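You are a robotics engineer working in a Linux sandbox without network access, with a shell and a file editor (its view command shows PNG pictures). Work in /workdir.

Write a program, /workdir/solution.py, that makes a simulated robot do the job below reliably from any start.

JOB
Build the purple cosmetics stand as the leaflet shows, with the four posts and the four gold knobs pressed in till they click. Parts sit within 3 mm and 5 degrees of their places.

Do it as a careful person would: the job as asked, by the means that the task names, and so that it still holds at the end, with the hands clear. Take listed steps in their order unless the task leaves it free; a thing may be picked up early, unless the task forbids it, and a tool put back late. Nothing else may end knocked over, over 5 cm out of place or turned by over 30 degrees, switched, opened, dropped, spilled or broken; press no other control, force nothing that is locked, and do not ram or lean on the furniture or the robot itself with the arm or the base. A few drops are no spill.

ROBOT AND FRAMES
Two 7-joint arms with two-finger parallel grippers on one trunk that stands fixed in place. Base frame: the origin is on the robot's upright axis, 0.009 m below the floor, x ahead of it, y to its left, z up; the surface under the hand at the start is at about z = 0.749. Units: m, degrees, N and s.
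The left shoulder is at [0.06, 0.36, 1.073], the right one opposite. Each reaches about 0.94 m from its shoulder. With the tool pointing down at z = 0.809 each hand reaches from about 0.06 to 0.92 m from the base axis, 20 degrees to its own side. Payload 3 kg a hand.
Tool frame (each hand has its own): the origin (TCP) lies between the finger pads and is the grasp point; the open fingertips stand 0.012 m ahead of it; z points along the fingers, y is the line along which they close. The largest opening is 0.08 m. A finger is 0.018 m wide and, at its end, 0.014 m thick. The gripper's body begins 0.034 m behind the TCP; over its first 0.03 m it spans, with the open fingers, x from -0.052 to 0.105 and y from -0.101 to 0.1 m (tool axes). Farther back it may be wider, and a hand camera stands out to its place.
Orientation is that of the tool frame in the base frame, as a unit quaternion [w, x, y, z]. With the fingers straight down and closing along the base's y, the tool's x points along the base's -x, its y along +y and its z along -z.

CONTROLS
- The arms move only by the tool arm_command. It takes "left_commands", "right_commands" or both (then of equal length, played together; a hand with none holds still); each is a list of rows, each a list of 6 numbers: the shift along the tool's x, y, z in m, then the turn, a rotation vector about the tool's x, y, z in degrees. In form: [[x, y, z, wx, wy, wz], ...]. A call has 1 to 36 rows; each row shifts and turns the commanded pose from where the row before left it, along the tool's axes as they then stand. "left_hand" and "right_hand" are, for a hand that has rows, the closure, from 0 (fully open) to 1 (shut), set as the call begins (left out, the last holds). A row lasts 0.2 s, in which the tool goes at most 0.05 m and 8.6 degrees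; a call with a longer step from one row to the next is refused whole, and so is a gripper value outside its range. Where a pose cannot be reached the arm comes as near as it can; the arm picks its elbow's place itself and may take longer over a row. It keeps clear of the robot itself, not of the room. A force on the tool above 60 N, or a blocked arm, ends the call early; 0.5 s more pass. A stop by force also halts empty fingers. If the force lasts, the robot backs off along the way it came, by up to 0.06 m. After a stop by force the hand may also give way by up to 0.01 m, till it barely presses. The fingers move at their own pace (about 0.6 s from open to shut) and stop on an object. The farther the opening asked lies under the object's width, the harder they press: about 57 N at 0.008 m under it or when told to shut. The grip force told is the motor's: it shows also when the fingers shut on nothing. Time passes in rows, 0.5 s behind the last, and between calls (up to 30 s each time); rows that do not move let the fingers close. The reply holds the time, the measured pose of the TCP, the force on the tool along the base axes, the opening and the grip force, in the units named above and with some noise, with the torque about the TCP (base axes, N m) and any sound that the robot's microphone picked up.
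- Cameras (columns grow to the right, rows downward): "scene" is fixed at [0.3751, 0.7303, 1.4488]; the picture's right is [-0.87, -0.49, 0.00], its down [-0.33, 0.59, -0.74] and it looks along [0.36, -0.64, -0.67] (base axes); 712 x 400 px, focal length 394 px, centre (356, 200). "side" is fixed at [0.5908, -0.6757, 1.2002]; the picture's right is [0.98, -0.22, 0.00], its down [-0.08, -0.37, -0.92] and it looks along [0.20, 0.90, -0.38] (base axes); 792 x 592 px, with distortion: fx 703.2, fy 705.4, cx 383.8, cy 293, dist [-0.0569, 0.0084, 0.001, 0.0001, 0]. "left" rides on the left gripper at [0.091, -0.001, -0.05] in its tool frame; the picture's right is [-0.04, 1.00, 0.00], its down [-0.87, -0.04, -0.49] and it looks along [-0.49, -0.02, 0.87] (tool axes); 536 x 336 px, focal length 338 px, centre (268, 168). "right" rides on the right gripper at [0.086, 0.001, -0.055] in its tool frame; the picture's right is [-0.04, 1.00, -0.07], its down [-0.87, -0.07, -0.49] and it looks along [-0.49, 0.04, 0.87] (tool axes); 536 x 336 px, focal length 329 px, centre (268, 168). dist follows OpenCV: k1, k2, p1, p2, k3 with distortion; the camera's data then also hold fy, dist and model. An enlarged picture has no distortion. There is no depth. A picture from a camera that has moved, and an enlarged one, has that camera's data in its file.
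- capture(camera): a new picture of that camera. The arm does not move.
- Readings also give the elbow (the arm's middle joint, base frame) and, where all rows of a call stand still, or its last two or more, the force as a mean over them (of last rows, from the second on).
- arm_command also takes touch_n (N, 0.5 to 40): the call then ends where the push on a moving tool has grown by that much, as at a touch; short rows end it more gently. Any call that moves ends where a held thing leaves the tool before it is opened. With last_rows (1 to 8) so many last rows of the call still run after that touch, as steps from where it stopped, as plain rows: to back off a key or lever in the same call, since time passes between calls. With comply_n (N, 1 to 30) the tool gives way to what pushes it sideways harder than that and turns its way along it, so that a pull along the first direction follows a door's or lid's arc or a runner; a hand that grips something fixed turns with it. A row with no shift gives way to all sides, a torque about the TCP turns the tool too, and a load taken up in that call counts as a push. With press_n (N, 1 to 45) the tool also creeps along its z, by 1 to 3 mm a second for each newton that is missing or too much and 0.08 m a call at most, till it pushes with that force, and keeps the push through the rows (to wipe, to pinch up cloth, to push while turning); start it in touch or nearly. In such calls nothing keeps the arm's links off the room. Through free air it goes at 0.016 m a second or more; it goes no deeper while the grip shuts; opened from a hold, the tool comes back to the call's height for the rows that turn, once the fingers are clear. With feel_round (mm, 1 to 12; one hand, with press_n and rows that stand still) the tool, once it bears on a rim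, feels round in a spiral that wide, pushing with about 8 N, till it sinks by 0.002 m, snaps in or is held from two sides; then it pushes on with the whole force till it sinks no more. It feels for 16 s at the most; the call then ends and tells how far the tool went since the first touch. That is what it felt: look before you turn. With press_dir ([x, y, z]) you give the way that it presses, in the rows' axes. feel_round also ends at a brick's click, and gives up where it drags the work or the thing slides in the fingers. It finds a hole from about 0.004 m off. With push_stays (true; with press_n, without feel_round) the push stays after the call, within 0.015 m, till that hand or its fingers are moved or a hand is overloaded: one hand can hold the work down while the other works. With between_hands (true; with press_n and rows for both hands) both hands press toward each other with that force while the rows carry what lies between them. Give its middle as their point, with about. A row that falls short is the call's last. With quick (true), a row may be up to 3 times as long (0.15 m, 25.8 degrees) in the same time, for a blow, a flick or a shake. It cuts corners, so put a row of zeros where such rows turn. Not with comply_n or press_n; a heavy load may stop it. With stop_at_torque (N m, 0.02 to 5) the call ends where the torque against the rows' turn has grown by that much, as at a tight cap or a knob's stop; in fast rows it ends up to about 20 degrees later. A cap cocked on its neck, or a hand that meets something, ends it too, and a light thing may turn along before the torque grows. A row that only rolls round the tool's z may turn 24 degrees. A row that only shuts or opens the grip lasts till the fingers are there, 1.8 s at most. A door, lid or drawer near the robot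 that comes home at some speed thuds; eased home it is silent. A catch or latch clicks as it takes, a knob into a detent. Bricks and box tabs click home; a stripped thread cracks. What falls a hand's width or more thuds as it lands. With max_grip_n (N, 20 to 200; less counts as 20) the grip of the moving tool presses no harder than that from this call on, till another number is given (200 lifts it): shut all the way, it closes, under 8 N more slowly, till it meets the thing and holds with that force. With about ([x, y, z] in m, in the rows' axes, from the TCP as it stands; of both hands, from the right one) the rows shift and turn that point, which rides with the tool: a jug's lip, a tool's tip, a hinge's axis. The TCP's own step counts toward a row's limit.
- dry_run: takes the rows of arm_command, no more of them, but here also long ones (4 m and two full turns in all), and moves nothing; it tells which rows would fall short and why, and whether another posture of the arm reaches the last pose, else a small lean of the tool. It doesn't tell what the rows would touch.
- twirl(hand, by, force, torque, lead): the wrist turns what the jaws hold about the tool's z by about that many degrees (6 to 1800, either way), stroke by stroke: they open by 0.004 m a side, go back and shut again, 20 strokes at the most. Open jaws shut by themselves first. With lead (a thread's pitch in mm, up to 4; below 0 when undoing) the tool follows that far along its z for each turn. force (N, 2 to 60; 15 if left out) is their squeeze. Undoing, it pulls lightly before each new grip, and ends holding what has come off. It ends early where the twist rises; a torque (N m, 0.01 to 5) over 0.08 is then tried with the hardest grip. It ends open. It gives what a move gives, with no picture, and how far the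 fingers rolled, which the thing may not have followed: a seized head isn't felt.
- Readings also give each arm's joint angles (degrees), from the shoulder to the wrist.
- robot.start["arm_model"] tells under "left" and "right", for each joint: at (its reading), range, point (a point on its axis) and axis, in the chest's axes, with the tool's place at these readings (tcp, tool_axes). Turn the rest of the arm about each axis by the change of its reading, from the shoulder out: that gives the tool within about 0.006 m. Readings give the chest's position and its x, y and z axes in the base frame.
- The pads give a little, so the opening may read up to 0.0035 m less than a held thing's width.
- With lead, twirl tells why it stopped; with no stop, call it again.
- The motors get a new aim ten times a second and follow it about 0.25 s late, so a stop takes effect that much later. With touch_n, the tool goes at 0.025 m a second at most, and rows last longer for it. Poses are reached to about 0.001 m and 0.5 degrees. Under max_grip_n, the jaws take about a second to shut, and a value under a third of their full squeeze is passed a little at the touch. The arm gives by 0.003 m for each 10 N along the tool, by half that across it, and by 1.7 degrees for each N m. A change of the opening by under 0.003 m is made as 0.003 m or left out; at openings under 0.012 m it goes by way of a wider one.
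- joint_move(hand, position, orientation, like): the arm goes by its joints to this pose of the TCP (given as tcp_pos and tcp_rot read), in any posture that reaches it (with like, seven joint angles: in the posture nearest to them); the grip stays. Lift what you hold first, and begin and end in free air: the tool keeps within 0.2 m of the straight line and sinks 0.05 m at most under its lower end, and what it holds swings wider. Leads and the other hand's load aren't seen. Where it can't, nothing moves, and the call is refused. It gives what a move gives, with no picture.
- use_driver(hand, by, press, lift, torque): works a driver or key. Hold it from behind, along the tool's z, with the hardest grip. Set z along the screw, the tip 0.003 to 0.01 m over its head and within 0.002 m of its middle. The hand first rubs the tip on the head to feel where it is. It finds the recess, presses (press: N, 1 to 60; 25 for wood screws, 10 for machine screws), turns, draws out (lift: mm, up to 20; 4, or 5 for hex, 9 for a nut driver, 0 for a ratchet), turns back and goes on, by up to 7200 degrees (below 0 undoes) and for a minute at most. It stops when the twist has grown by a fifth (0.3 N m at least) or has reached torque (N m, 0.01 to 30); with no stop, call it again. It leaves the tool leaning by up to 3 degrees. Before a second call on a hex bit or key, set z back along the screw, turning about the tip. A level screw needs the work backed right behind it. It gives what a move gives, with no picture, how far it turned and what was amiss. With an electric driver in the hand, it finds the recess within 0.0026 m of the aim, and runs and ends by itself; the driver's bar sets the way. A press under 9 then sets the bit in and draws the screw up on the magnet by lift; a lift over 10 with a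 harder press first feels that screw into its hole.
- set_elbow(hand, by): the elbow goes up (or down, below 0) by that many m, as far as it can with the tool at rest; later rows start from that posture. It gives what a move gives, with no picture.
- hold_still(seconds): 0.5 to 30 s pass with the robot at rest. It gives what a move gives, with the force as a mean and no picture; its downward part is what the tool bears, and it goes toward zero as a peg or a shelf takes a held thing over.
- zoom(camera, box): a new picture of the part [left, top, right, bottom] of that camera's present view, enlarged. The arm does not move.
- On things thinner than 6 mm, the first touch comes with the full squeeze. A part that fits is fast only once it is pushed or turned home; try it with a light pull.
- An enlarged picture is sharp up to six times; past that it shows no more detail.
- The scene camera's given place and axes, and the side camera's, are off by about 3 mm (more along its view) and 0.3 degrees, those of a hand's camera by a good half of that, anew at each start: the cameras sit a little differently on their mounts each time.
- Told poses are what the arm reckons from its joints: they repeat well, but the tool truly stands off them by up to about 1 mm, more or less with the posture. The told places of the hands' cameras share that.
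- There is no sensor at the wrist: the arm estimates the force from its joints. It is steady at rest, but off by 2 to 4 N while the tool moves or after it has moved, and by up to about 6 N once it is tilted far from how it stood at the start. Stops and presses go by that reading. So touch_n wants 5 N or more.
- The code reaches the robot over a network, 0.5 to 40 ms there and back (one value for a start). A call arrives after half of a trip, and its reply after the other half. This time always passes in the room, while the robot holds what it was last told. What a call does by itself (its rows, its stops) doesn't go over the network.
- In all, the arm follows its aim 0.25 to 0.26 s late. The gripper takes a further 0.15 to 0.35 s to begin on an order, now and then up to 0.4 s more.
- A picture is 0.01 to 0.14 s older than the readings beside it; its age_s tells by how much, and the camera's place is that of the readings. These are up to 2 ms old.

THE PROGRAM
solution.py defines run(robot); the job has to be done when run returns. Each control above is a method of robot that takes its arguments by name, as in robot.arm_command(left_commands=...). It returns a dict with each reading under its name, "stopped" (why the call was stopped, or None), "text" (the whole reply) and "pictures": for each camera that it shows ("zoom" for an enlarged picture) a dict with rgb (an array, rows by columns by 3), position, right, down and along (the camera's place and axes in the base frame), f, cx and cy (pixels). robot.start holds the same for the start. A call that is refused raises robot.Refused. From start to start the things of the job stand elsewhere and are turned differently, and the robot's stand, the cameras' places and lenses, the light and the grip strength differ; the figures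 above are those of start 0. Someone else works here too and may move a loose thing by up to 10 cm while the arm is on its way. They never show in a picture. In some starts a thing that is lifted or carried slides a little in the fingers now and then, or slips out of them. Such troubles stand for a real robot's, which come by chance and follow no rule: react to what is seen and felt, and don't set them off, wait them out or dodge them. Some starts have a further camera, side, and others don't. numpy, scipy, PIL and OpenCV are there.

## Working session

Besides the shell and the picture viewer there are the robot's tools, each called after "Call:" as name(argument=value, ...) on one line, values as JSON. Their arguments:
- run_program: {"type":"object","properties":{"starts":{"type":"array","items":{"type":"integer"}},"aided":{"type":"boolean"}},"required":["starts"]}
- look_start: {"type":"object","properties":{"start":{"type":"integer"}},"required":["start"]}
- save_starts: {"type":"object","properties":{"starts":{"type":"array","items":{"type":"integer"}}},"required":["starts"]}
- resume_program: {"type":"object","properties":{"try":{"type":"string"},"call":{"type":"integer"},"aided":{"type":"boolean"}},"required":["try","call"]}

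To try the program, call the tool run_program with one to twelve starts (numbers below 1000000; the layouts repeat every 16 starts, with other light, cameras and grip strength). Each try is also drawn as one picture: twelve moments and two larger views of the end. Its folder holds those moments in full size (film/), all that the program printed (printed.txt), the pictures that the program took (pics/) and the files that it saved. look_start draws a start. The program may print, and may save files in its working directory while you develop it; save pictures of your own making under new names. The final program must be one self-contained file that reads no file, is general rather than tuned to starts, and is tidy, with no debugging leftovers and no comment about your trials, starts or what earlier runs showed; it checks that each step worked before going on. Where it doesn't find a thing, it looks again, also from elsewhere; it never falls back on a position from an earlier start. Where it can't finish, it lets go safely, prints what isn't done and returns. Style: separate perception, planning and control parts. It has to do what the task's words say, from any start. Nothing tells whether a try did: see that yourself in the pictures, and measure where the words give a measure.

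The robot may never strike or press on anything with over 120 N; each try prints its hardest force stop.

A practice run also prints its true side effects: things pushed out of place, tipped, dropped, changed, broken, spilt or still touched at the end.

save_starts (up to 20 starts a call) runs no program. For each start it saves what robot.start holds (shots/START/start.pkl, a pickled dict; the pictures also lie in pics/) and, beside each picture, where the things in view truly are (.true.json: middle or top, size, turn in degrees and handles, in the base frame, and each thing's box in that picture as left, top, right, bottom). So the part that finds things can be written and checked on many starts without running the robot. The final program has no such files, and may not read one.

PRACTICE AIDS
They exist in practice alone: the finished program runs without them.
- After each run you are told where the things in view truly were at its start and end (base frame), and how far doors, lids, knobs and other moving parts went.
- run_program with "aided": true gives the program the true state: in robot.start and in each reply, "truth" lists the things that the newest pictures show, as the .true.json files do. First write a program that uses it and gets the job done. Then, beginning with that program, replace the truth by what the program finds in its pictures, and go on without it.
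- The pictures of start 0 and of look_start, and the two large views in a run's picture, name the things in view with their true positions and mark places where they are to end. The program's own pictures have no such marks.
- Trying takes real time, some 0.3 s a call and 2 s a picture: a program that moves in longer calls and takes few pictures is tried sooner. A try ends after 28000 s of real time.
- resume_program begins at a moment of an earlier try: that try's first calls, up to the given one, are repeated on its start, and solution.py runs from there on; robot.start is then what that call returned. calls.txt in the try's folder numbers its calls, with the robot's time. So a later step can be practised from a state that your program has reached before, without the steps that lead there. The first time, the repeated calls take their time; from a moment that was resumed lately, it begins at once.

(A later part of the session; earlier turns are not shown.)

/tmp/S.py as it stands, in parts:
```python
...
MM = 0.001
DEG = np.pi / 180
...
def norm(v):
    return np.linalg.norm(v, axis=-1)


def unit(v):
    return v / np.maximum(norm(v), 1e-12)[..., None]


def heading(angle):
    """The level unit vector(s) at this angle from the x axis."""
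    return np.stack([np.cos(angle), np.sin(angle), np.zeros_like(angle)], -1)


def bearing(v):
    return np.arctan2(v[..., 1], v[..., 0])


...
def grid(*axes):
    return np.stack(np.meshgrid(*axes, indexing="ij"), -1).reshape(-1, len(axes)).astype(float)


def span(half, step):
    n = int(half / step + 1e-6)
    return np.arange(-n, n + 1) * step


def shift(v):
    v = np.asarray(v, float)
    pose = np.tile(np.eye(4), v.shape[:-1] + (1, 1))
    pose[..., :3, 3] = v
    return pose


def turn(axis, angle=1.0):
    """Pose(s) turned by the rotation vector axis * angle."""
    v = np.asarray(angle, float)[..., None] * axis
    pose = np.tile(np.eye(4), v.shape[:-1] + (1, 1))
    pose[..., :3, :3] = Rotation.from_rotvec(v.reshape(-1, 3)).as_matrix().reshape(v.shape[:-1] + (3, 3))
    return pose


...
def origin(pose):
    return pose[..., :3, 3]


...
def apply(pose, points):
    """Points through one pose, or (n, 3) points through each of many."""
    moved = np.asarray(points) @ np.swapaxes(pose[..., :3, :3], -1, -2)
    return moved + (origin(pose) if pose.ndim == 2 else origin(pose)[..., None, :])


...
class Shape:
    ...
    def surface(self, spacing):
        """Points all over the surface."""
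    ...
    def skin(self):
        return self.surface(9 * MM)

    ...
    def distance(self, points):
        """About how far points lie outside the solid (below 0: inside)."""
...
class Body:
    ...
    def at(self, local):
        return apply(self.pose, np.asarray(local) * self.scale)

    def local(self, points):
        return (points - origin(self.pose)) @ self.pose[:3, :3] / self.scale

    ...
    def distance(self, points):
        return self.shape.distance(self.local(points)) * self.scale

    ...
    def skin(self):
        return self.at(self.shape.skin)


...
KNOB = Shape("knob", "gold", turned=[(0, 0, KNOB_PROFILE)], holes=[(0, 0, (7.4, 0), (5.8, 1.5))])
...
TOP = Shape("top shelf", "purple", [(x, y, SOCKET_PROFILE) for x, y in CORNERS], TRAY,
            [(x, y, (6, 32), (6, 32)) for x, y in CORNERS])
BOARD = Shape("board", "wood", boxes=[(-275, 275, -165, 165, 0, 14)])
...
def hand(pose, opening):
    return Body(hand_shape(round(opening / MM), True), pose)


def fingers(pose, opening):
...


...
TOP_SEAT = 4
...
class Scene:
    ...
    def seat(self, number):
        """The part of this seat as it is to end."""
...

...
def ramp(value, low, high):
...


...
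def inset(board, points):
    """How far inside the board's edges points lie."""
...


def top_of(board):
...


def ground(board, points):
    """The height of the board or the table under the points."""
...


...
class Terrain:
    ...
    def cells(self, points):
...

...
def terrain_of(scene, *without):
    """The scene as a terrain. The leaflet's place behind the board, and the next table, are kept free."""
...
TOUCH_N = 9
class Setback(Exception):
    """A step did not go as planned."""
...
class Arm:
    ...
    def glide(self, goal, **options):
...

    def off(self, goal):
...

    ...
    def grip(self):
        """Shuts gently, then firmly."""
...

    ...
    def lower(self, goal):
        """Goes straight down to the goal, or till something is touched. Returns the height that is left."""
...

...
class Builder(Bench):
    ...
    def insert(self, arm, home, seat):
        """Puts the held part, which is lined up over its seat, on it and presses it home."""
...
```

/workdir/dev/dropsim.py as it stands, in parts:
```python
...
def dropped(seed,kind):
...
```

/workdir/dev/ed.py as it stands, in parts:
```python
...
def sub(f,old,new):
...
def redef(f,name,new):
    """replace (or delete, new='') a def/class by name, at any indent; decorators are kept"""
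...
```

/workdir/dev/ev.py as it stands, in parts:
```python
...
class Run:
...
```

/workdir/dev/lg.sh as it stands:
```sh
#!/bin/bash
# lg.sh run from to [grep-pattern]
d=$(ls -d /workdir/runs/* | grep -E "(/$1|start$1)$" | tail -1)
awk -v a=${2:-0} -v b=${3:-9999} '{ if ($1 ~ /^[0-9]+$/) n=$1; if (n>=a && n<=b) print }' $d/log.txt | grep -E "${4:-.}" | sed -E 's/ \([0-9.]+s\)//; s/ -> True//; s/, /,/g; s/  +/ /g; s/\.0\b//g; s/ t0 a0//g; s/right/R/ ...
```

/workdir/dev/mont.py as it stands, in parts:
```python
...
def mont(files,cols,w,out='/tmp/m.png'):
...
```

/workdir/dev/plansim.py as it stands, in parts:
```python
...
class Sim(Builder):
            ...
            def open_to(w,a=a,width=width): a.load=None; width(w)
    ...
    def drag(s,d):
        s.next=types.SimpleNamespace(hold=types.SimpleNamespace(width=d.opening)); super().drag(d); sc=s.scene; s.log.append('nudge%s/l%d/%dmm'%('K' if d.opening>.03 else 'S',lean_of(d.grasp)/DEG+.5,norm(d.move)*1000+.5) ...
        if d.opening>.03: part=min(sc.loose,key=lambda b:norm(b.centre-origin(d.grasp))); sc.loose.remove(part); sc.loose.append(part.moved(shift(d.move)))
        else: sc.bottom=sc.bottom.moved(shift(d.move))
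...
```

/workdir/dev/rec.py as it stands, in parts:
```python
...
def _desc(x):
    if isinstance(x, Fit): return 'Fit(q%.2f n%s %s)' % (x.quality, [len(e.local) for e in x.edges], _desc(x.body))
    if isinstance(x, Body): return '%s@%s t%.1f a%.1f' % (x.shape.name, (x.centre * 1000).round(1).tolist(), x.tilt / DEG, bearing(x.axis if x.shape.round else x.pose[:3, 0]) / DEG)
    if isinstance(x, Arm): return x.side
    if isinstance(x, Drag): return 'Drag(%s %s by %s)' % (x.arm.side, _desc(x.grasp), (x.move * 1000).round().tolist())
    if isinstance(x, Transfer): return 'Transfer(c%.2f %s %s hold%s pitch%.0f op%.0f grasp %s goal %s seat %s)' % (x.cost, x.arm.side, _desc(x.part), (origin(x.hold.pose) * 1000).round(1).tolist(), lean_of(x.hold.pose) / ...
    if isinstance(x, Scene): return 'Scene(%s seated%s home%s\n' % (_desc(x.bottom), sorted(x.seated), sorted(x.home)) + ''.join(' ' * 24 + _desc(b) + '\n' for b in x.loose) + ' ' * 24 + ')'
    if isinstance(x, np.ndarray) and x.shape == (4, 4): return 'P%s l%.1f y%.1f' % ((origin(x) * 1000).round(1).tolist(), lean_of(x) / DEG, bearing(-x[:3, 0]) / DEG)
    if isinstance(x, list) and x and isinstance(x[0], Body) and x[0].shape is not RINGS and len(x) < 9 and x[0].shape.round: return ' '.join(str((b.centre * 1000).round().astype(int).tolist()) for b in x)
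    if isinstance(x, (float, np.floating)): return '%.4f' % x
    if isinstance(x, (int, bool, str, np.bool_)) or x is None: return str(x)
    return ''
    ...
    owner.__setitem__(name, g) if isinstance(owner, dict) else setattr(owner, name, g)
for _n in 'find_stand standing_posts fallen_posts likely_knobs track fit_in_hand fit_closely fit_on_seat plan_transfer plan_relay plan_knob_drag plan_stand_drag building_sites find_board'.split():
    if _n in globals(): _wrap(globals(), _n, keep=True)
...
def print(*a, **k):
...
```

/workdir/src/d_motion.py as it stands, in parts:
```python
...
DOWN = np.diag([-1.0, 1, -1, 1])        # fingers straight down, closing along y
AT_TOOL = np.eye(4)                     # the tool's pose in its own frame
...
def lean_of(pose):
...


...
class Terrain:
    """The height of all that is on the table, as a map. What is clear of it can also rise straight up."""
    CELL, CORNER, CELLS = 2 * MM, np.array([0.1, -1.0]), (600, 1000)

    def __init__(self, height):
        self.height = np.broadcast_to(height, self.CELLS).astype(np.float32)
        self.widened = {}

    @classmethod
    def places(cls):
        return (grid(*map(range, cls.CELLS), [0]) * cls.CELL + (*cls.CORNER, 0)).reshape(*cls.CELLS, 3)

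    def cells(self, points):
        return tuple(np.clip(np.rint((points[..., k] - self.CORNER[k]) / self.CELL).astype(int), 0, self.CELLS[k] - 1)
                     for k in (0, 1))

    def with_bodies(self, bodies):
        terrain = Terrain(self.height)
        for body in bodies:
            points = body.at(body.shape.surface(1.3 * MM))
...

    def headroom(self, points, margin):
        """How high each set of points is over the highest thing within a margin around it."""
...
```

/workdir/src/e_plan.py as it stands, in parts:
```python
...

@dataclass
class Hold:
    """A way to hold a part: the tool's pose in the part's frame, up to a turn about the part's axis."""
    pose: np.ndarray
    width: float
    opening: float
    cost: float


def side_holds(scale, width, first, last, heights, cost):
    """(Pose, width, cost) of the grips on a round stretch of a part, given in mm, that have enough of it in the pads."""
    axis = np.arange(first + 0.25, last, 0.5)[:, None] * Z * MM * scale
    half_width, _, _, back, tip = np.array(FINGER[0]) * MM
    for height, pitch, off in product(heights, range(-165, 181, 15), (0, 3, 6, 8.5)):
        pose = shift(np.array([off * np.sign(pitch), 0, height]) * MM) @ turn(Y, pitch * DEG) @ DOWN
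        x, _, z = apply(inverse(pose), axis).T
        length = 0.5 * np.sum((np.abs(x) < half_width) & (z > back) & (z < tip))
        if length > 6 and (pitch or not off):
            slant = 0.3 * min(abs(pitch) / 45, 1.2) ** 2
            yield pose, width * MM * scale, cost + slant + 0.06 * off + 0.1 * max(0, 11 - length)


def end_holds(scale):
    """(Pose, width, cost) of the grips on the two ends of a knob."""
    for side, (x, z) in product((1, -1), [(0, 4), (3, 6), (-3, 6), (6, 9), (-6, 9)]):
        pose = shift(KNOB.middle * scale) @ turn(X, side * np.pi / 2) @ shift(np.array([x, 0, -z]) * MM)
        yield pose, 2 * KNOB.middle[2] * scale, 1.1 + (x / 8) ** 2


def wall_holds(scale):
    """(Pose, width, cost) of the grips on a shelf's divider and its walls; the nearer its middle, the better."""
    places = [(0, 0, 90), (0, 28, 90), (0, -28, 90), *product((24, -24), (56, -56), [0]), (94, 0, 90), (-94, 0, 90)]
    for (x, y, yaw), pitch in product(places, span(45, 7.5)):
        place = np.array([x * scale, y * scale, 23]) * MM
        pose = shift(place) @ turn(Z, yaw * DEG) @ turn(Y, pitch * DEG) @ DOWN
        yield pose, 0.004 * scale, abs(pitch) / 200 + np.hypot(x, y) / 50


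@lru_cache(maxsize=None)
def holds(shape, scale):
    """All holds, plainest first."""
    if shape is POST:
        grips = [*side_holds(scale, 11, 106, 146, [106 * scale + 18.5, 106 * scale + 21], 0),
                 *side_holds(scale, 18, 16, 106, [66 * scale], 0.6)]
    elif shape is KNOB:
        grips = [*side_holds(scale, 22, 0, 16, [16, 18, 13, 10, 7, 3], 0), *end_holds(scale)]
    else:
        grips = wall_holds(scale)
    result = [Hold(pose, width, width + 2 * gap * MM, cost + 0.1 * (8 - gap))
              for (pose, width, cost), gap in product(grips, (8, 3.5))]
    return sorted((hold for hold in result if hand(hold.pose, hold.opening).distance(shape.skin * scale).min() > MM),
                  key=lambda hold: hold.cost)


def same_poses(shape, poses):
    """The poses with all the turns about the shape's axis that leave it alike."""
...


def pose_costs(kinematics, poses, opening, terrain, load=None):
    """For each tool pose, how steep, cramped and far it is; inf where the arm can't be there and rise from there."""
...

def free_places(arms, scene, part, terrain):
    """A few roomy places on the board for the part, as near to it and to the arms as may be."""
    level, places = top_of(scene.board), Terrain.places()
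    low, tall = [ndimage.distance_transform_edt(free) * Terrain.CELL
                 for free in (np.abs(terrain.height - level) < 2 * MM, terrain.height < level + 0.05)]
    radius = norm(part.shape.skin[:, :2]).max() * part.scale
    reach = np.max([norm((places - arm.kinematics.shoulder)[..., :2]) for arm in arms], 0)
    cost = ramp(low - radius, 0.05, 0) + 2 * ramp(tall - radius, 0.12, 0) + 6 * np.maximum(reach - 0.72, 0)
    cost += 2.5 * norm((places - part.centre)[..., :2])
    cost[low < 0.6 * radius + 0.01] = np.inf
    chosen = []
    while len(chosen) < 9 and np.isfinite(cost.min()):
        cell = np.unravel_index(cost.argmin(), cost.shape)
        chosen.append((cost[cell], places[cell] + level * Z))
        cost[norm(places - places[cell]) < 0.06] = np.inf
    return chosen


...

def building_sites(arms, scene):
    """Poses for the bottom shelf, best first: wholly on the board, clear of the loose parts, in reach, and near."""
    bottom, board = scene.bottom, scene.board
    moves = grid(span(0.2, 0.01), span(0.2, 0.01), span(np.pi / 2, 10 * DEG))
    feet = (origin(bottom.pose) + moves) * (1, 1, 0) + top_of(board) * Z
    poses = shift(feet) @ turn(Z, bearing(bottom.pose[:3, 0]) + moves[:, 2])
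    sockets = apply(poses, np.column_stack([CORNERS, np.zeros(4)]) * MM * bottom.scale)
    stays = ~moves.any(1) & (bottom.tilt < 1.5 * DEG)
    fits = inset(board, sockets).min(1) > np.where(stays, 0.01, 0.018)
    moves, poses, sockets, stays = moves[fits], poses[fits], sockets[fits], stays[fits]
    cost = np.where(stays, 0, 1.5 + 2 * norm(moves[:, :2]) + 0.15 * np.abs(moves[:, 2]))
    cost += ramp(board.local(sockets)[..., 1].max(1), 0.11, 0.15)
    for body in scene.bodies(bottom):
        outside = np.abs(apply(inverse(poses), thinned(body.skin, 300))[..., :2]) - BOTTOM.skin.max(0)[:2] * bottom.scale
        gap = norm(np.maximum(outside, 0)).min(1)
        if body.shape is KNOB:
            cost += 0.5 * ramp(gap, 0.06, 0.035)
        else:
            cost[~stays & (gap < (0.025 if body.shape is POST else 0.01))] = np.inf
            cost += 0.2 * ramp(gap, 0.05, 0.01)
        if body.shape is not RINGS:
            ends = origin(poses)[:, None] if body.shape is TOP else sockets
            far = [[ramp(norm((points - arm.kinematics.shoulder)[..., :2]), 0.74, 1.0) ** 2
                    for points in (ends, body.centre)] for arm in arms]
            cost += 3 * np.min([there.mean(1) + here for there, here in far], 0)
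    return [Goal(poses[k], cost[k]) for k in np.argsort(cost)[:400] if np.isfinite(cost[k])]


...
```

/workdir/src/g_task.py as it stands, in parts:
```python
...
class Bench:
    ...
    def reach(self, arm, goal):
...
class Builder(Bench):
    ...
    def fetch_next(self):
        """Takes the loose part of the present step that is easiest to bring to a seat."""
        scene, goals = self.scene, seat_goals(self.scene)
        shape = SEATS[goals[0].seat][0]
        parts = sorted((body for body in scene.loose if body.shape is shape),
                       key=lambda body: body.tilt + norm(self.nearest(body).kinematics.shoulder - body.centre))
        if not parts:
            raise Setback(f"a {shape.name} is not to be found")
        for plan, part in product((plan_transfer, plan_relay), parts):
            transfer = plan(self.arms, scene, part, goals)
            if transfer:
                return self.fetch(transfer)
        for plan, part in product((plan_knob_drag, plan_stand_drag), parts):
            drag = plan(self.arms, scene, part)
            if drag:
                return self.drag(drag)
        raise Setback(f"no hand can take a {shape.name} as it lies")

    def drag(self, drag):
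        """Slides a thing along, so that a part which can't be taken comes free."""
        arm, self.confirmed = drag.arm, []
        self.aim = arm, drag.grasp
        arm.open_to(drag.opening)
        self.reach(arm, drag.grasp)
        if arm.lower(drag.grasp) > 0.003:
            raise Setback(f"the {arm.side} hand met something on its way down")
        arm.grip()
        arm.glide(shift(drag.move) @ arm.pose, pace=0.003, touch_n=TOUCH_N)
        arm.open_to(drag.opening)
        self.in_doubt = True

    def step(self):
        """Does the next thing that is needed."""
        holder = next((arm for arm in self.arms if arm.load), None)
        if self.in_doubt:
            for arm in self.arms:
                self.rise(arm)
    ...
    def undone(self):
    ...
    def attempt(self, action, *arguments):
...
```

Call:
run_program(starts=[2,5,7,8])

```text
start 2: the program ran to its end; ended at 1099 s after 342 calls; force stops 0; side effects: none; picture: runs/028_start2/film.png
truly, at the start (base frame, m): bottom shelf middle [0.76, -0.05, 0.765], turned -8.0 degrees; top shelf middle [0.757, 0.195, 0.765], turned 51.0 degrees; stand post middle [0.757, -0.203, 0.82], turned 166.0 degrees; stand post middle [0.809, -0.189, 0.82], turned -76.0 degrees; stand post middle [0.731, -0.276, 0.82], turned 26.0 degrees; stand post middle [0.82, -0.245, 0.82], turned 165.0 degrees; post knob middle [0.624, -0.165, 0.762], turned 52.0 degrees; post knob middle [0.621, -0.218, 0.762], turned 42.0 degrees; post knob middle [0.6, -0.019, 0.749], turned 93.0 degrees; post knob middle [0.63, -0.318, 0.749], turned -35.0 degrees; stand board middle [0.765, -0.053, 0.75], turned -93.0 degrees
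truly, at the end (base frame, m): bottom shelf middle [0.762, -0.048, 0.765], turned -8.0 degrees; top shelf middle [0.757, 0.195, 0.765], turned 51.0 degrees; stand post middle [0.667, -0.088, 0.835], turned -139.0 degrees; stand post middle [0.783, -0.205, 0.759], turned 1.0 degrees; stand post middle [0.682, 0.016, 0.835], turned 46.0 degrees; stand post middle [0.842, -0.113, 0.835], turned 86.0 degrees; post knob middle [0.624, -0.165, 0.762], turned 52.0 degrees; post knob middle [0.621, -0.218, 0.762], turned 42.0 degrees; post knob middle [0.6, -0.019, 0.749], turned 93.0 degrees; post knob middle [0.63, -0.318, 0.749], turned -35.0 degrees; perfume box middle [0.738, -0.686, 0.777], turned -177.0 degrees
Setback: the post slipped out of the right hand.
Setback: the post slipped out of the right hand.
Setback: no hand can take a post as it lies.
Setback: no hand can take a post as it lies.
Setback: no hand can take a post as it lies.
Setback: no hand can take a post as it lies.
Setback: no hand can take a post as it lies.
Setback: no hand can take a post as it lies.
Setback: no hand can take a post as it lies.
Setback: no hand can take a post as it lies.
Setback: no hand can take a post as it lies.
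Setback: no hand can take a post as it lies.
Setback: no hand can take a post as it lies.
Setback: no hand can take a post as it lies.
Setback: no hand can take a post as it lies.
Setback: no hand can take a post as it lies.
Setback: no hand can take a post as it lies.
Not done; still to be put on and pressed home: 1 x post, 1 x top shelf, 4 x knob.

start 5: the program ran to its end; ended at 1067 s after 541 calls; force stops 0; side effects: none; picture: runs/028_start5/film.png
truly, at the start (base frame, m): bottom shelf middle [0.748, -0.117, 0.776], turned 83.0 degrees; top shelf middle [0.789, 0.087, 0.776], turned -179.0 degrees; stand post middle [0.752, -0.263, 0.836], turned 80.0 degrees; stand post middle [0.809, -0.285, 0.836], turned -77.0 degrees; stand post middle [0.739, -0.357, 0.836], turned 9.0 degrees; stand post middle [0.824, -0.366, 0.836], turned -34.0 degrees; post knob middle [0.661, -0.268, 0.772], turned 49.0 degrees; post knob middle [0.784, -0.372, 0.772], turned 135.0 degrees; post knob middle [0.703, -0.291, 0.772], turned -45.0 degrees; post knob middle [0.595, -0.3, 0.772], turned -165.0 degrees; stand board middle [0.769, -0.099, 0.759], turned -96.0 degrees
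truly, at the end (base frame, m): bottom shelf middle [0.751, -0.076, 0.776], turned 83.0 degrees; top shelf middle [0.751, -0.076, 0.902], turned -97.0 degrees; stand post middle [0.797, -0.179, 0.853], turned 66.0 degrees; stand post middle [0.704, 0.027, 0.853], turned -48.0 degrees; stand post middle [0.682, -0.166, 0.853], turned 27.0 degrees; stand post middle [0.819, 0.014, 0.853], turned -47.0 degrees; post knob middle [0.682, -0.166, 0.932], turned 100.0 degrees; post knob middle [0.819, 0.013, 0.932], turned 106.0 degrees; post knob middle [0.704, 0.027, 0.932], turned -29.0 degrees; post knob middle [0.797, -0.179, 0.932], turned 128.0 degrees
Setback: the post slipped out of the right hand.
Setback: the post slipped out of the right hand.
Setback: the knob slipped out of the right hand.
Setback: the knob slipped out of the right hand.
The stand is built.

start 7: the program ran to its end; ended at 1360 s after 662 calls; force stops 0; side effects: none; picture: runs/028_start7/film.png
truly, at the start (base frame, m): bottom shelf middle [0.707, -0.26, 0.771], turned -30.0 degrees; top shelf middle [0.792, -0.035, 0.771], turned 146.0 degrees; stand post middle [0.669, -0.411, 0.829], turned 144.0 degrees; stand post middle [0.742, -0.388, 0.829], turned -13.0 degrees; stand post middle [0.667, -0.452, 0.829], turned 175.0 degrees; stand post middle [0.726, -0.459, 0.829], turned 116.0 degrees; post knob middle [0.577, -0.167, 0.767], turned -112.0 degrees; post knob middle [0.554, -0.538, 0.753], turned -12.0 degrees; post knob middle [0.663, -0.58, 0.753], turned 180.0 degrees; post knob middle [0.627, -0.483, 0.767], turned 27.0 degrees; stand board middle [0.72, -0.228, 0.754], turned -103.0 degrees
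truly, at the end (base frame, m): bottom shelf middle [0.71, -0.261, 0.771], turned -31.0 degrees; top shelf middle [0.71, -0.261, 0.894], turned 149.0 degrees; stand post middle [0.762, -0.357, 0.846], turned 137.0 degrees; stand post middle [0.6, -0.26, 0.846], turned 61.0 degrees; stand post middle [0.819, -0.261, 0.846], turned -146.0 degrees; stand post middle [0.658, -0.164, 0.846], turned -177.0 degrees; post knob middle [0.819, -0.261, 0.922], turned -63.0 degrees; post knob middle [0.762, -0.357, 0.922], turned 33.0 degrees; post knob middle [0.658, -0.164, 0.922], turned -74.0 degrees; post knob middle [0.6, -0.26, 0.922], turned 49.0 degrees
Setback: the post slipped out of the right hand.
Setback: the post slipped out of the right hand.
Setback: the knob slipped out of the left hand.
Setback: the knob slipped out of the right hand.
The stand is built.

start 8: the program ran to its end; ended at 1308 s after 422 calls; force stops 0; side effects: none; picture: runs/028_start8/film.png
truly, at the start (base frame, m): bottom shelf middle [0.767, 0.058, 0.767], turned 50.0 degrees; top shelf middle [0.779, 0.306, 0.767], turned 29.0 degrees; stand post middle [0.788, -0.101, 0.825], turned 58.0 degrees; stand post middle [0.868, -0.095, 0.825], turned -106.0 degrees; stand post middle [0.794, -0.171, 0.825], turned 67.0 degrees; stand post middle [0.881, -0.189, 0.825], turned 156.0 degrees; post knob middle [0.639, -0.176, 0.763], turned 110.0 degrees; post knob middle [0.731, -0.202, 0.763], turned -40.0 degrees; post knob middle [0.799, -0.232, 0.749], turned -70.0 degrees; post knob middle [0.754, -0.259, 0.749], turned -165.0 degrees; stand board middle [0.776, 0.059, 0.75], turned -86.0 degrees
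truly, at the end (base frame, m): bottom shelf middle [0.693, 0.007, 0.767], turned 100.0 degrees; top shelf middle [0.779, 0.306, 0.767], turned 29.0 degrees; stand post middle [0.654, -0.096, 0.841], turned 110.0 degrees; stand post middle [0.765, -0.076, 0.841], turned -50.0 degrees; stand post middle [0.62, 0.089, 0.841], turned 93.0 degrees; stand post middle [0.818, 0.014, 0.76], turned 164.0 degrees; post knob middle [0.639, -0.176, 0.763], turned 110.0 degrees; post knob middle [0.731, -0.202, 0.763], turned -40.0 degrees; post knob middle [0.799, -0.232, 0.749], turned -70.0 degrees; post knob middle [0.754, -0.259, 0.749], turned -165.0 degrees
Setback: the post slipped out of the right hand.
Setback: the post slipped out of the right hand.
Setback: no hand can take a post as it lies.
Setback: no hand can take a post as it lies.
Setback: no hand can take a post as it lies.
Setback: no hand can take a post as it lies.
Setback: no hand can take a post as it lies.
Setback: no hand can take a post as it lies.
Setback: no hand can take a post as it lies.
Setback: no hand can take a post as it lies.
Setback: no hand can take a post as it lies.
Setback: no hand can take a post as it lies.
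Setback: no hand can take a post as it lies.
Setback: no hand can take a post as it lies.
Setback: no hand can take a post as it lies.
Setback: no hand can take a post as it lies.
Not done; still to be put on and pressed home: 1 x post, 1 x top shelf, 4 x knob.
```

```bash
cd /workdir; for s in 2 5 7 8; do echo == $s; W=170 dev/lg.sh 028_start$s 0 9999 "fetch|PRINT|drag|inspect|  -> (post|knob)" | awk '/no hand/{n++} n<1' | grep -vE "fetch.*seat [0-9]\)|c0\.[0-9]+ " | cut -c1-170; done; cat > dev/top.py <<'EOF'
from lib import *
def top(scene,part=None,poses=(),opening=.03,k=2):
    t=terrain_of(scene); h=t.height-origin(scene.board.pose)[2]
    im=cv2.applyColorMap(np.clip(np.sqrt(np.maximum(h,0)/.28)*255,0,255).astype(np.uint8),cv2.COLORMAP_VIRIDIS)
    for p in poses: im[t.cells(hand(p,opening).skin)]=(200,200,200)
    if part is not None: im[t.cells(part.at(part.shape.surface(.0013)))]=(0,0,255)
    c=t.cells(scene.board.centre); im=im[c[0]-130:c[0]+110,max(0,c[1]-200):c[1]+180][::-1,::-1]
    return cv2.resize(im,None,fx=k,fy=k,interpolation=cv2.INTER_NEAREST)
EOF
```

```text
== 2
 37 117.6 inspect knob@[624.6,-165,761.8]
 41 129.9 -> knob@[624.4,-164.4,761.8]
 41 129.9 inspect knob@[621.5,-218,761.8]
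 44 137.5 -> knob@[621.5,-217.3,761.8]
 44 137.5 inspect knob@[601.3,-19.8,748.7]
 48 148.4 -> knob@[600.7,-18.3,748.7]
 48 148.4 inspect knob@[631.1,-317.4,748.7]
 52 161.3 -> knob@[630.5,-317,748.7]
 102 240.6 PRINT Setback: the post slipped out of the R hand.
 162 357.6 PRINT Setback: the post slipped out of the R hand.
 174 382.9 inspect post@[785.7,-206.4,758.1] t91 a-88.7
 178 395.7 -> post@[784.2,-204,759.5] t90.1 a-89.2
 217 464.7 #50 plan_knob_drag post@[784.2,-204,759.5] t90.1 a-89.2 -> None
 217 464.7 #51 plan_stand_drag post@[784.2,-204,759.5] t90.1 a-89.2 -> None
== 5
 40 109.2 inspect knob@[596.2,-300.4,772.5]
 44 123.4 -> knob@[595.7,-300.3,772.5]
 44 123.4 inspect knob@[662.2,-268.3,772.5]
 47 132.9 -> knob@[661.7,-268.5,772.5]
 47 132.9 inspect knob@[704.1,-291.9,772.5]
 50 142.6 -> knob@[703.9,-292.2,772.5]
 50 142.6 inspect knob@[784.6,-372.4,772.5]
 54 154.2 -> knob@[784.3,-372.5,772.5]
 102 239.5 PRINT Setback: the post slipped out of the R hand.
 160 350.4 PRINT Setback: the post slipped out of the R hand.
 338 649 PRINT Setback: the knob slipped out of the R hand.
 348 671.2 inspect knob@[672.1,-236.8,772.5]
 352 683.4 -> knob@[671.3,-236.9,772.5]
 403 773.4 PRINT Setback: the knob slipped out of the R hand.
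 413 794.2 inspect knob@[697.1,-230.3,772.5]
 417 805.4 -> knob@[696.8,-230.6,772.5]
 417 805.4 #96 plan_knob_drag knob@[671.3,-236.9,772.5] -> None
 417 805.4 #97 plan_knob_drag knob@[696.8,-230.6,772.5] -> None
 417 805.4 #98 plan_stand_drag knob@[671.3,-236.9,772.5] -> Drag(R P[750.6,-116.5,909] l0 y-6.7 by [0,40,0])
 417 805.4 drag Drag(R P[750.6,-116.5,909] l0 y-6.7 by [0,40,0])
 439 886.3 inspect knob@[697.6,-230.7,772.5]
 443 898.7 -> knob@[697.1,-230.7,772.5]
 443 898.7 inspect knob@[672.2,-236.6,772.5]
 447 912.2 -> knob@[671.4,-236.9,772.5]
 541 1067.3 PRINT The stand is built.
== 7
 41 112.7 inspect knob@[577.3,-167.3,767]
 45 122.3 -> knob@[576.5,-165.8,767]
 45 122.3 inspect knob@[628,-482.5,767]
 49 134.3 -> knob@[627.8,-481.8,767]
 49 134.3 inspect knob@[554.4,-537.9,753]
 52 142.3 -> knob@[554.2,-537.8,753]
 52 142.3 inspect knob@[664.6,-581.6,753]
 55 149.7 -> knob@[663.7,-579.7,753]
 108 237.9 PRINT Setback: the post slipped out of the R hand.
 119 261.6 inspect post@[602.4,-400.9,764] t89.8 a61.1
 123 272.6 -> post@[602.6,-400.4,764.7] t89.9 a60.9
 173 361.7 PRINT Setback: the post slipped out of the R hand.
 184 388.6 inspect post@[619.4,-309.9,782.7] t73.1 a60.3
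 189 404.3 -> post@[618.7,-309.9,782.5] t73.5 a60
 235 496.5 fetch Transfer(c7.58 R post@[602.6,-400.4,764.7] t89.9 a60.9 hold[-8.5,0,124.7] pitch90 op27 grasp P[628.1,-356.8,773.2] l7.5 y60.9 goal [671,-96,764] seat Non
 282 612.6 inspect post@[637,-31,764] t89.8 a120.1
 291 634.6 -> post@[637.6,-30,763.9] t89.9 a120
 428 876 PRINT Setback: the knob slipped out of the L hand.
 439 897.5 inspect knob@[596.8,-119.4,767]
 443 911.2 -> knob@[594.7,-121.3,766] t89.9 a-113.8
 494 991.9 PRINT Setback: the knob slipped out of the R hand.
 505 1016.2 inspect knob@[657.9,-227.3,892.2] t0 a50.1
 509 1028.1 -> knob@[658.4,-227.1,893.8] t0.3 a-140.3
 543 1082.8 fetch Transfer(c6.30 L knob@[594.7,-121.3,766] t89.9 a-113.8 hold[3,-6,12] pitch90 op40 grasp P[590.7,-119.5,771] l15 y-23.7 goal [668,-30,766] seat None)
 586 1191.4 inspect knob@[757.6,-286.3,770.3] t0 a-90.4
 594 1214.5 inspect knob@[638.8,-299.1,891.8] t0 a94.9
 601 1233.3 inspect knob@[670.7,-18.5,767]
 604 1242.8 -> knob@[667.6,-18.1,766.8] t89.9 a119.3
 662 1359.6 PRINT The stand is built.
== 8
 37 92 inspect knob@[733.6,-202.5,764.2]
 41 104.5 -> knob@[732.6,-203.2,764.2]
 41 104.5 inspect knob@[800.7,-232.6,750.2]
 44 112 -> knob@[799.6,-233.4,750.2]
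 44 112 inspect knob@[641.1,-175.8,764.2]
 47 118.7 -> knob@[641.1,-176.3,764.2]
 47 118.7 inspect knob@[754.7,-257.8,750.2]
 50 126.2 -> knob@[756,-259.8,750.2]
 50 126.2 fetch Transfer(c4.28 L bottom shelf@[768.9,57.3,768.2] t0 a49.8 hold[0,0,23] pitch0 op20 grasp P[768.9,57.3,775.2] l0 y-40.2 goal [699,27,752] seat None)
 139 275.5 PRINT Setback: the post slipped out of the R hand.
 200 384.4 PRINT Setback: the post slipped out of the R hand.
 210 407.3 inspect post@[819.1,11.7,760.1] t89.8 a74.1
 214 421.1 -> post@[817.6,12.7,761.3] t90 a74
 272 530.6 #59 plan_knob_drag post@[817.6,12.7,761.3] t90 a74 -> None
 272 530.6 #60 plan_stand_drag post@[817.6,12.7,761.3] t90 a74 -> Drag(L P[698.1,26.5,775.2] l0 y10.5 by [-5,-19,0])
 272 530.6 drag Drag(L P[698.1,26.5,775.2] l0 y10.5 by [-5,-19,0])
 296 613.3 inspect post@[819.8,13.6,759.8] t89.8 a74.1
 300 625.9 -> post@[818.2,12.6,762.4] t89.9 a74
 300 625.9 inspect knob@[733.2,-202.4,764.2]
 304 632.8 -> knob@[732.8,-203.3,764.2]
 304 632.8 inspect knob@[756.1,-258.7,750.2]
 308 642.5 -> knob@[755.8,-259.8,750.2]
 308 642.5 inspect knob@[641,-175.4,764.2]
 312 651.2 -> knob@[640.5,-176.1,764.2]
 312 651.2 inspect knob@[800.1,-232.1,750.2]
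 316 659.7 -> knob@[800.5,-232.2,750.2]
 316 659.7 #73 plan_knob_drag post@[818.2,12.6,762.4] t89.9 a74 -> None
 316 659.7 #74 plan_stand_drag post@[818.2,12.6,762.4] t89.9 a74 -> None
```

```bash
cd /workdir/dev; cat > /tmp/t.py <<'EOF'
import sys,time; sys.path.insert(0,'/workdir/dev')
from ev import *
from top import top
from dropsim import dropped
ims=[]
for run,n in (('028_start2',50),('028_start8',73)):
    arms,scene,part=Run(run)[n]; ims.append(top(scene,part,k=1))
for seed in (0,2,3,6,8,10):
    b,p=dropped(seed,'p'); ims.append(top(b.scene,p,k=1))
mont(ims,3,500)
EOF
python /tmp/t.py
```

```text
(no output)
```

View /tmp/m.png

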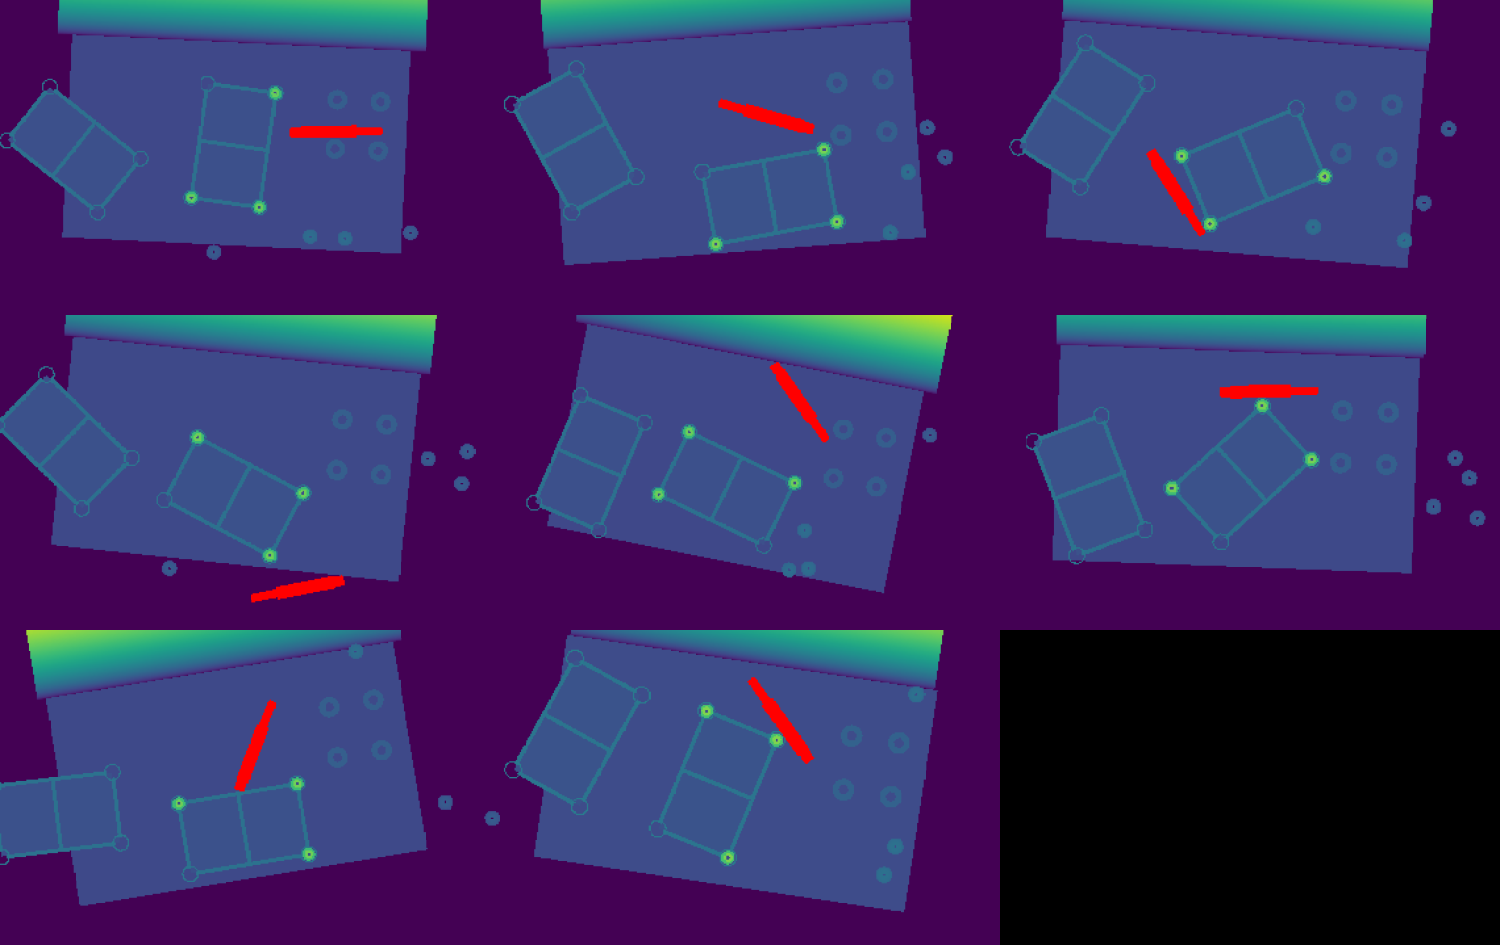

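```bash
cd /workdir; cat > /tmp/e.py <<'EOF'
import sys; sys.path.insert(0,'/workdir/dev')
from ed import *
import re
p='/workdir/src/e_plan.py'; s=open(p).read()
a=s.index('@dataclass\nclass Drag:'); b=s.index('def building_sites')
s=s[:a]+'''@dataclass
class Drag:
    """A level move of the hand that slides a thing along, gripped or just pushed."""
    cost: float
    arm: object
    opening: float
    start: np.ndarray
    move: np.ndarray


FORK = 0.012        # the opening with which the fingertips push
DRAG_MOVES = np.concatenate([length * heading(np.arange(0, 360, 15) * DEG) for length in (0.02, 0.04, 0.07)])
DRAG_SHARES = np.linspace(0.1, 1, 10)[:, None]


def slides_freely(body, terrain):
    """For each of the drag moves, whether the body neither meets anything nor loses the ground."""
    return np.array([np.abs(terrain.headroom(body.skin + (DRAG_SHARES * move)[:, None], 0)).max() < 0.004
                     for move in DRAG_MOVES])


def helpful_moves(part, hardship, allowed, sense=1):
    """(Cost, move) for the few drag moves that ease the part's lot most; with sense -1, moves of its surroundings."""
    before, *after = hardship[Terrain.cells(part.skin + sense * np.vstack([0 * Z, DRAG_MOVES])[:, None])].mean(1)
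    gains = (before - after - 2 * norm(DRAG_MOVES)) * allowed
    return [(-5 * gains[k], DRAG_MOVES[k]) for k in np.argsort(-gains)[:12] if gains[k] > 0.03]


def drags(arms, poses, opening, costs, moves, before, after):
    """The drags by these moves from the best of the tool poses. before, after: the terrains."""
    for arm in arms if moves else ():
        first = costs + pose_costs(arm.kinematics, poses, opening, before)
        for k, (cost, move) in product([k for k in np.argsort(first)[:3] if np.isfinite(first[k])], moves):
            later = pose_costs(arm.kinematics, shift(DRAG_SHARES * move) @ poses[k], opening, after).max()
            if np.isfinite(later):
                yield Drag(cost + (first[k] + later) / 2, arm, opening, poses[k], move)


def pinches(arms, knob, moves, terrain):
    """Drags with a knob between the pads, however it lies."""
    yaw, pitch, x, z = grid(range(0, 360, 10), span(60, 7.5), span(6, 3), [3, 6, 9]).T
    offsets = shift(np.column_stack([x, 0 * x, -z]) * MM)
    poses = shift(knob.centre) @ turn(Z, yaw * DEG) @ turn(Y, pitch * DEG) @ DOWN @ offsets
    return drags(arms, poses, 0.035 * knob.scale, (x / 8) ** 2 + (z / 10) ** 2, moves, terrain, terrain)


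def pushes(arms, part, moves, terrain):
    """Drags with the fingertips behind a part, as low as they can go."""
    yaw, pitch = grid(range(0, 360, 90), span(45, 7.5)).T * DEG
    for cost, move in moves:
        poses, way = turn(Z, bearing(move) + yaw) @ turn(Y, pitch) @ DOWN, unit(move)
        tips = apply(poses, fingers(AT_TOOL, FORK).skin)
        lowest = tips[..., 2].min(1)
        ends = np.where((tips[..., 2] < lowest[:, None] + 0.015)[..., None], tips, np.nan)
        places = part.centre - np.nanmean(ends, 1)
        places += np.outer(np.min(part.skin @ way) - np.nanmax(ends @ way, 1) - places @ way - 0.003, way)
        swept = tips + places[:, None] + np.vstack([0 * Z, DRAG_SHARES * move])[:, None, None]
        places[:, 2] += 0.0025 - terrain.headroom(swept, 2 * MM).min(0)
        overlap = part.skin[:, 2].max() - lowest - places[:, 2]
        costs = np.interp(overlap, [0.003, 0.012], [3, 1.5], left=np.inf)
        yield from drags(arms, shift(places) @ poses, FORK, costs, [(cost, move + 0.003 * way)], terrain, terrain)


def stand_drags(arms, scene, part):
    """Drags of the stand, by its upper shelf, away from a part that lies beside it."""
    bottom, roofed = scene.bottom, TOP_SEAT in scene.seated
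    stand = Terrain(0).with_bodies([bottom, *map(scene.seat, scene.seated)])
    around = terrain_of(scene, part, bottom, *scene.seated)
    gaps = bottom.distance(part.skin - (DRAG_SHARES[..., None] * DRAG_MOVES)[..., None, :]).min((0, 2))
    allowed = slides_freely(bottom, around) & (gaps > min(bottom.distance(part.skin).min(), 0.003))
    allowed &= inset(scene.board, bottom.skin + DRAG_MOVES[:, None]).min(1) > 0
    allowed &= part.skin[:, 2].max() < top_of(scene.board) + 0.031
    moves = helpful_moves(part, crowding(stand, top_of(scene.board)), allowed, sense=-1)
    poses, widths, costs = map(np.array, zip(*wall_holds(bottom.scale)))
    poses = np.concatenate(same_poses(TOP, (scene.seat(TOP_SEAT) if roofed else bottom).pose)[:, None] @ poses)
    before, after = terrain_of(scene, TOP_SEAT if roofed else bottom), around.with_bodies([part])
    return drags(arms, poses, widths[0] + 0.016, np.tile(costs, 2) + 1, moves, before, after)


def plan_drag(arms, scene, part):
    """The best drag after which a post or knob that can't be taken lies nearer or more in the open, or None."""
    terrain = terrain_of(scene, part)
    hardship = crowding(terrain, part.skin[:, 2].min()) + 12 * overreach(arms).min(0)
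    moves = helpful_moves(part, hardship, slides_freely(part, terrain))
    options = [*pinches(arms, part, moves if part.shape is KNOB else [], terrain),
               *pushes(arms, part, moves, terrain), *stand_drags(arms, scene, part)]
    return min(options, key=lambda drag: drag.cost, default=None)


'''+s[b:]
open(p,'w').write(s)
redef('e_plan.py','free_places','''
def distances_from(cells):
    return ndimage.distance_transform_edt(~cells) * Terrain.CELL


def crowding(terrain, floor, radius=0.0):
    """A map of how hemmed in a part on this floor is: by anything close to it, and by tall things farther off."""
    low, tall = [distances_from(terrain.height > floor + height) - radius for height in (0.004, 0.05)]
    return ramp(low, 0.05, 0) + 2 * ramp(tall, 0.12, 0)


def overreach(arms):
    """Per arm, a map of how far places are out of its easy reach."""
    return np.array([np.maximum(norm((Terrain.places() - arm.kinematics.shoulder)[..., :2]) - 0.72, 0) for arm in arms])


def free_places(arms, scene, part, terrain):
    """Some roomy places on the board or at its ends for the part, as near to it and to the arms as may be."""
    board, places, far = scene.board, Terrain.places(), overreach(arms)
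    floor, radius = ground(board, places), norm(part.shape.skin[:, :2]).max() * part.scale
    beyond = np.any(np.abs(board.local(places)[..., :2]) > BOARD.boxes[0, :2, 1] + (0.18 * part.shape.round, 0), -1)
    inside = distances_from(beyond | (np.abs(inset(board, places)) < Terrain.CELL))
    cost = crowding(terrain, floor, radius) + ramp(inside - radius, 0.04, 0) + 5 * far.min(0) + 2 * far.max(0)
    cost += 2 * norm((places - part.centre)[..., :2])
    cost[np.minimum(inside, distances_from(terrain.height > floor + 2 * MM)) < 0.6 * radius + 0.01] = np.inf
    chosen = []
    while len(chosen) < 12 and np.isfinite(cost.min()):
        cell = np.unravel_index(cost.argmin(), cost.shape)
        chosen.append((cost[cell], places[cell] + floor[cell] * Z))
        cost[norm(places - places[cell]) < 0.07] = np.inf
    return chosen
''')
sub('d_motion.py','''    def cells(self, points):
        return tuple(np.clip(np.rint((points[..., k] - self.CORNER[k]) / self.CELL).astype(int), 0, self.CELLS[k] - 1)
''','''    @classmethod
    def cells(cls, points):
        return tuple(np.clip(np.rint((points[..., k] - cls.CORNER[k]) / cls.CELL).astype(int), 0, cls.CELLS[k] - 1)
''')
sub('e_plan.py','''*side_holds(scale, 18, 16, 106, [66 * scale], 0.6)]''','''*side_holds(scale, 18, 16, 106, [66 * scale], 0.6),
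                 *side_holds(scale, 18, 16, 106, np.array([24, 45, 83, 98]) * scale, 1.2)]''')
sub('g_task.py','''        for plan, part in product((plan_knob_drag, plan_stand_drag), parts):
            drag = plan(self.arms, scene, part)
''','''        for part in parts if shape.round else ():
            drag = plan_drag(self.arms, scene, part)
''')
redef('g_task.py','drag','''
    def drag(self, drag):
        """Slides a thing along, so that a part which can't be taken comes free."""
        arm, self.confirmed = drag.arm, []
        self.aim = arm, drag.start
        arm.open_to(drag.opening)
        self.reach(arm, drag.start)
        if arm.lower(drag.start) > 0.003:
            raise Setback(f"the {arm.side} hand met something on its way down")
        if drag.opening > FORK:
            arm.grip()
        arm.glide(shift(drag.move) @ arm.pose, pace=0.003, touch_n=TOUCH_N)
        if drag.opening > FORK:
            arm.open_to(drag.opening)
        else:
            arm.glide(shift(-0.005 * unit(drag.move)) @ arm.pose)
        self.in_doubt = True
''')
sub('/workdir/dev/rec.py','plan_knob_drag plan_stand_drag','plan_drag')
sub('/workdir/dev/rec.py',"'Drag(%s %s by %s)' % (x.arm.side, _desc(x.grasp),","'Drag(%s op%.0f %s by %s)' % (x.arm.side, x.opening * 1000, _desc(x.start),")
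sub('/workdir/dev/plansim.py',"'K' if d.opening>.03 else 'S',lean_of(d.grasp)","'K' if d.opening>.03 else 'S' if d.opening>FORK else 'P',lean_of(d.start)")
sub('/workdir/dev/plansim.py',"if d.opening>.03: part=min(sc.loose,key=lambda b:norm(b.centre-origin(d.grasp)))","if not FORK<d.opening<.03: part=min(sc.loose,key=lambda b:b.distance(origin(d.start))+(not b.shape.round))")
EOF
python /tmp/e.py; python dev/lint.py x; cat > /tmp/t.py <<'EOF'
import sys,time; sys.path.insert(0,'/workdir/dev')
from plansim import *
for run,n in (('028_start2',50),('028_start8',59),('027_start9',88),('028_start5',96)):
    arms,scene,part=Run(run)[n][:3]; b=Sim(scene); b.site_ready=True; b.clicked=set(scene.home); t=time.time(); k=len(b.undone())
    try:
        for _ in range(16):
            if len(b.undone())==k: b.attempt(b.step)
    except KeyboardInterrupt: pass
    print(run,b.log,time.time()-t,flush=True)
EOF
(OMP_NUM_THREADS=1 timeout 560 python /tmp/t.py > /tmp/a.txt 2>&1 & OMP_NUM_THREADS=1 timeout 560 python dev/dropsim.py 0 24 p > /tmp/b.txt 2>&1; wait); cat /tmp/a.txt /tmp/b.txt | cut -c1-200
```

```text
long [612, 828, 881, 903, 934, 1198, 1492, 1880, 1932]
028_start2 ['Rp*:7.1/l15', 'Rp:1.8/l60'] 31.85271668434143
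028_start8 ['nudgeS/l0/20mm', '<no hand can take a post as it lies>'] 90.90663838386536
027_start9 ['nudgeS/l0/70mm', 'Rk*:5.6/l20', 'Lk:1.9/l30'] 91.71059656143188
028_start5 ['nudgeS/l8/70mm', 'Rk:0.9/l0'] 78.03889298439026
0 p ok 67s t90 gap1 board[-83, -82] r0.65 nudgeS/l0/20mm Lp*:11.8/l30 Rp:2.5/l30
1 p ok 3s t90 gap1 board[15, -142] r0.58 Rp:1.4/l60
2 p ok 54s t90 gap38 board[118, -194] r0.53 Rp*:10.4/l30 Rp:1.4/l60
3 p ok 61s t90 gap66 board[84, 109] r0.80 Rp*:8.6/l0 Rp:1.5/l60
4 p ok 43s t90 gap41 board[234, -119] r0.59 Rp*:7.6/l15 Rp:1.9/l45
5 p ok 55s t90 gap35 board[-5, -189] r0.57 nudgeS/l0/70mm Lp:3.7/l45
6 p FAIL 113s t90 gap1 board[47, 105] r0.80 nudgeS/l0/40mm <no hand can take a post as it lies>
7 p ok 64s t90 gap11 board[-33, 64] r0.80 Lp*:10.6/l8 Lp:1.9/l47 <there is no clear way for the left arm> Lp:2.4/l47 <there is no clear way for the left arm> Rp:2.5/l30
8 p ok 55s t90 gap0 board[37, 39] r0.76 Lp*:8.9/l0 Lp:1.5/l60
```

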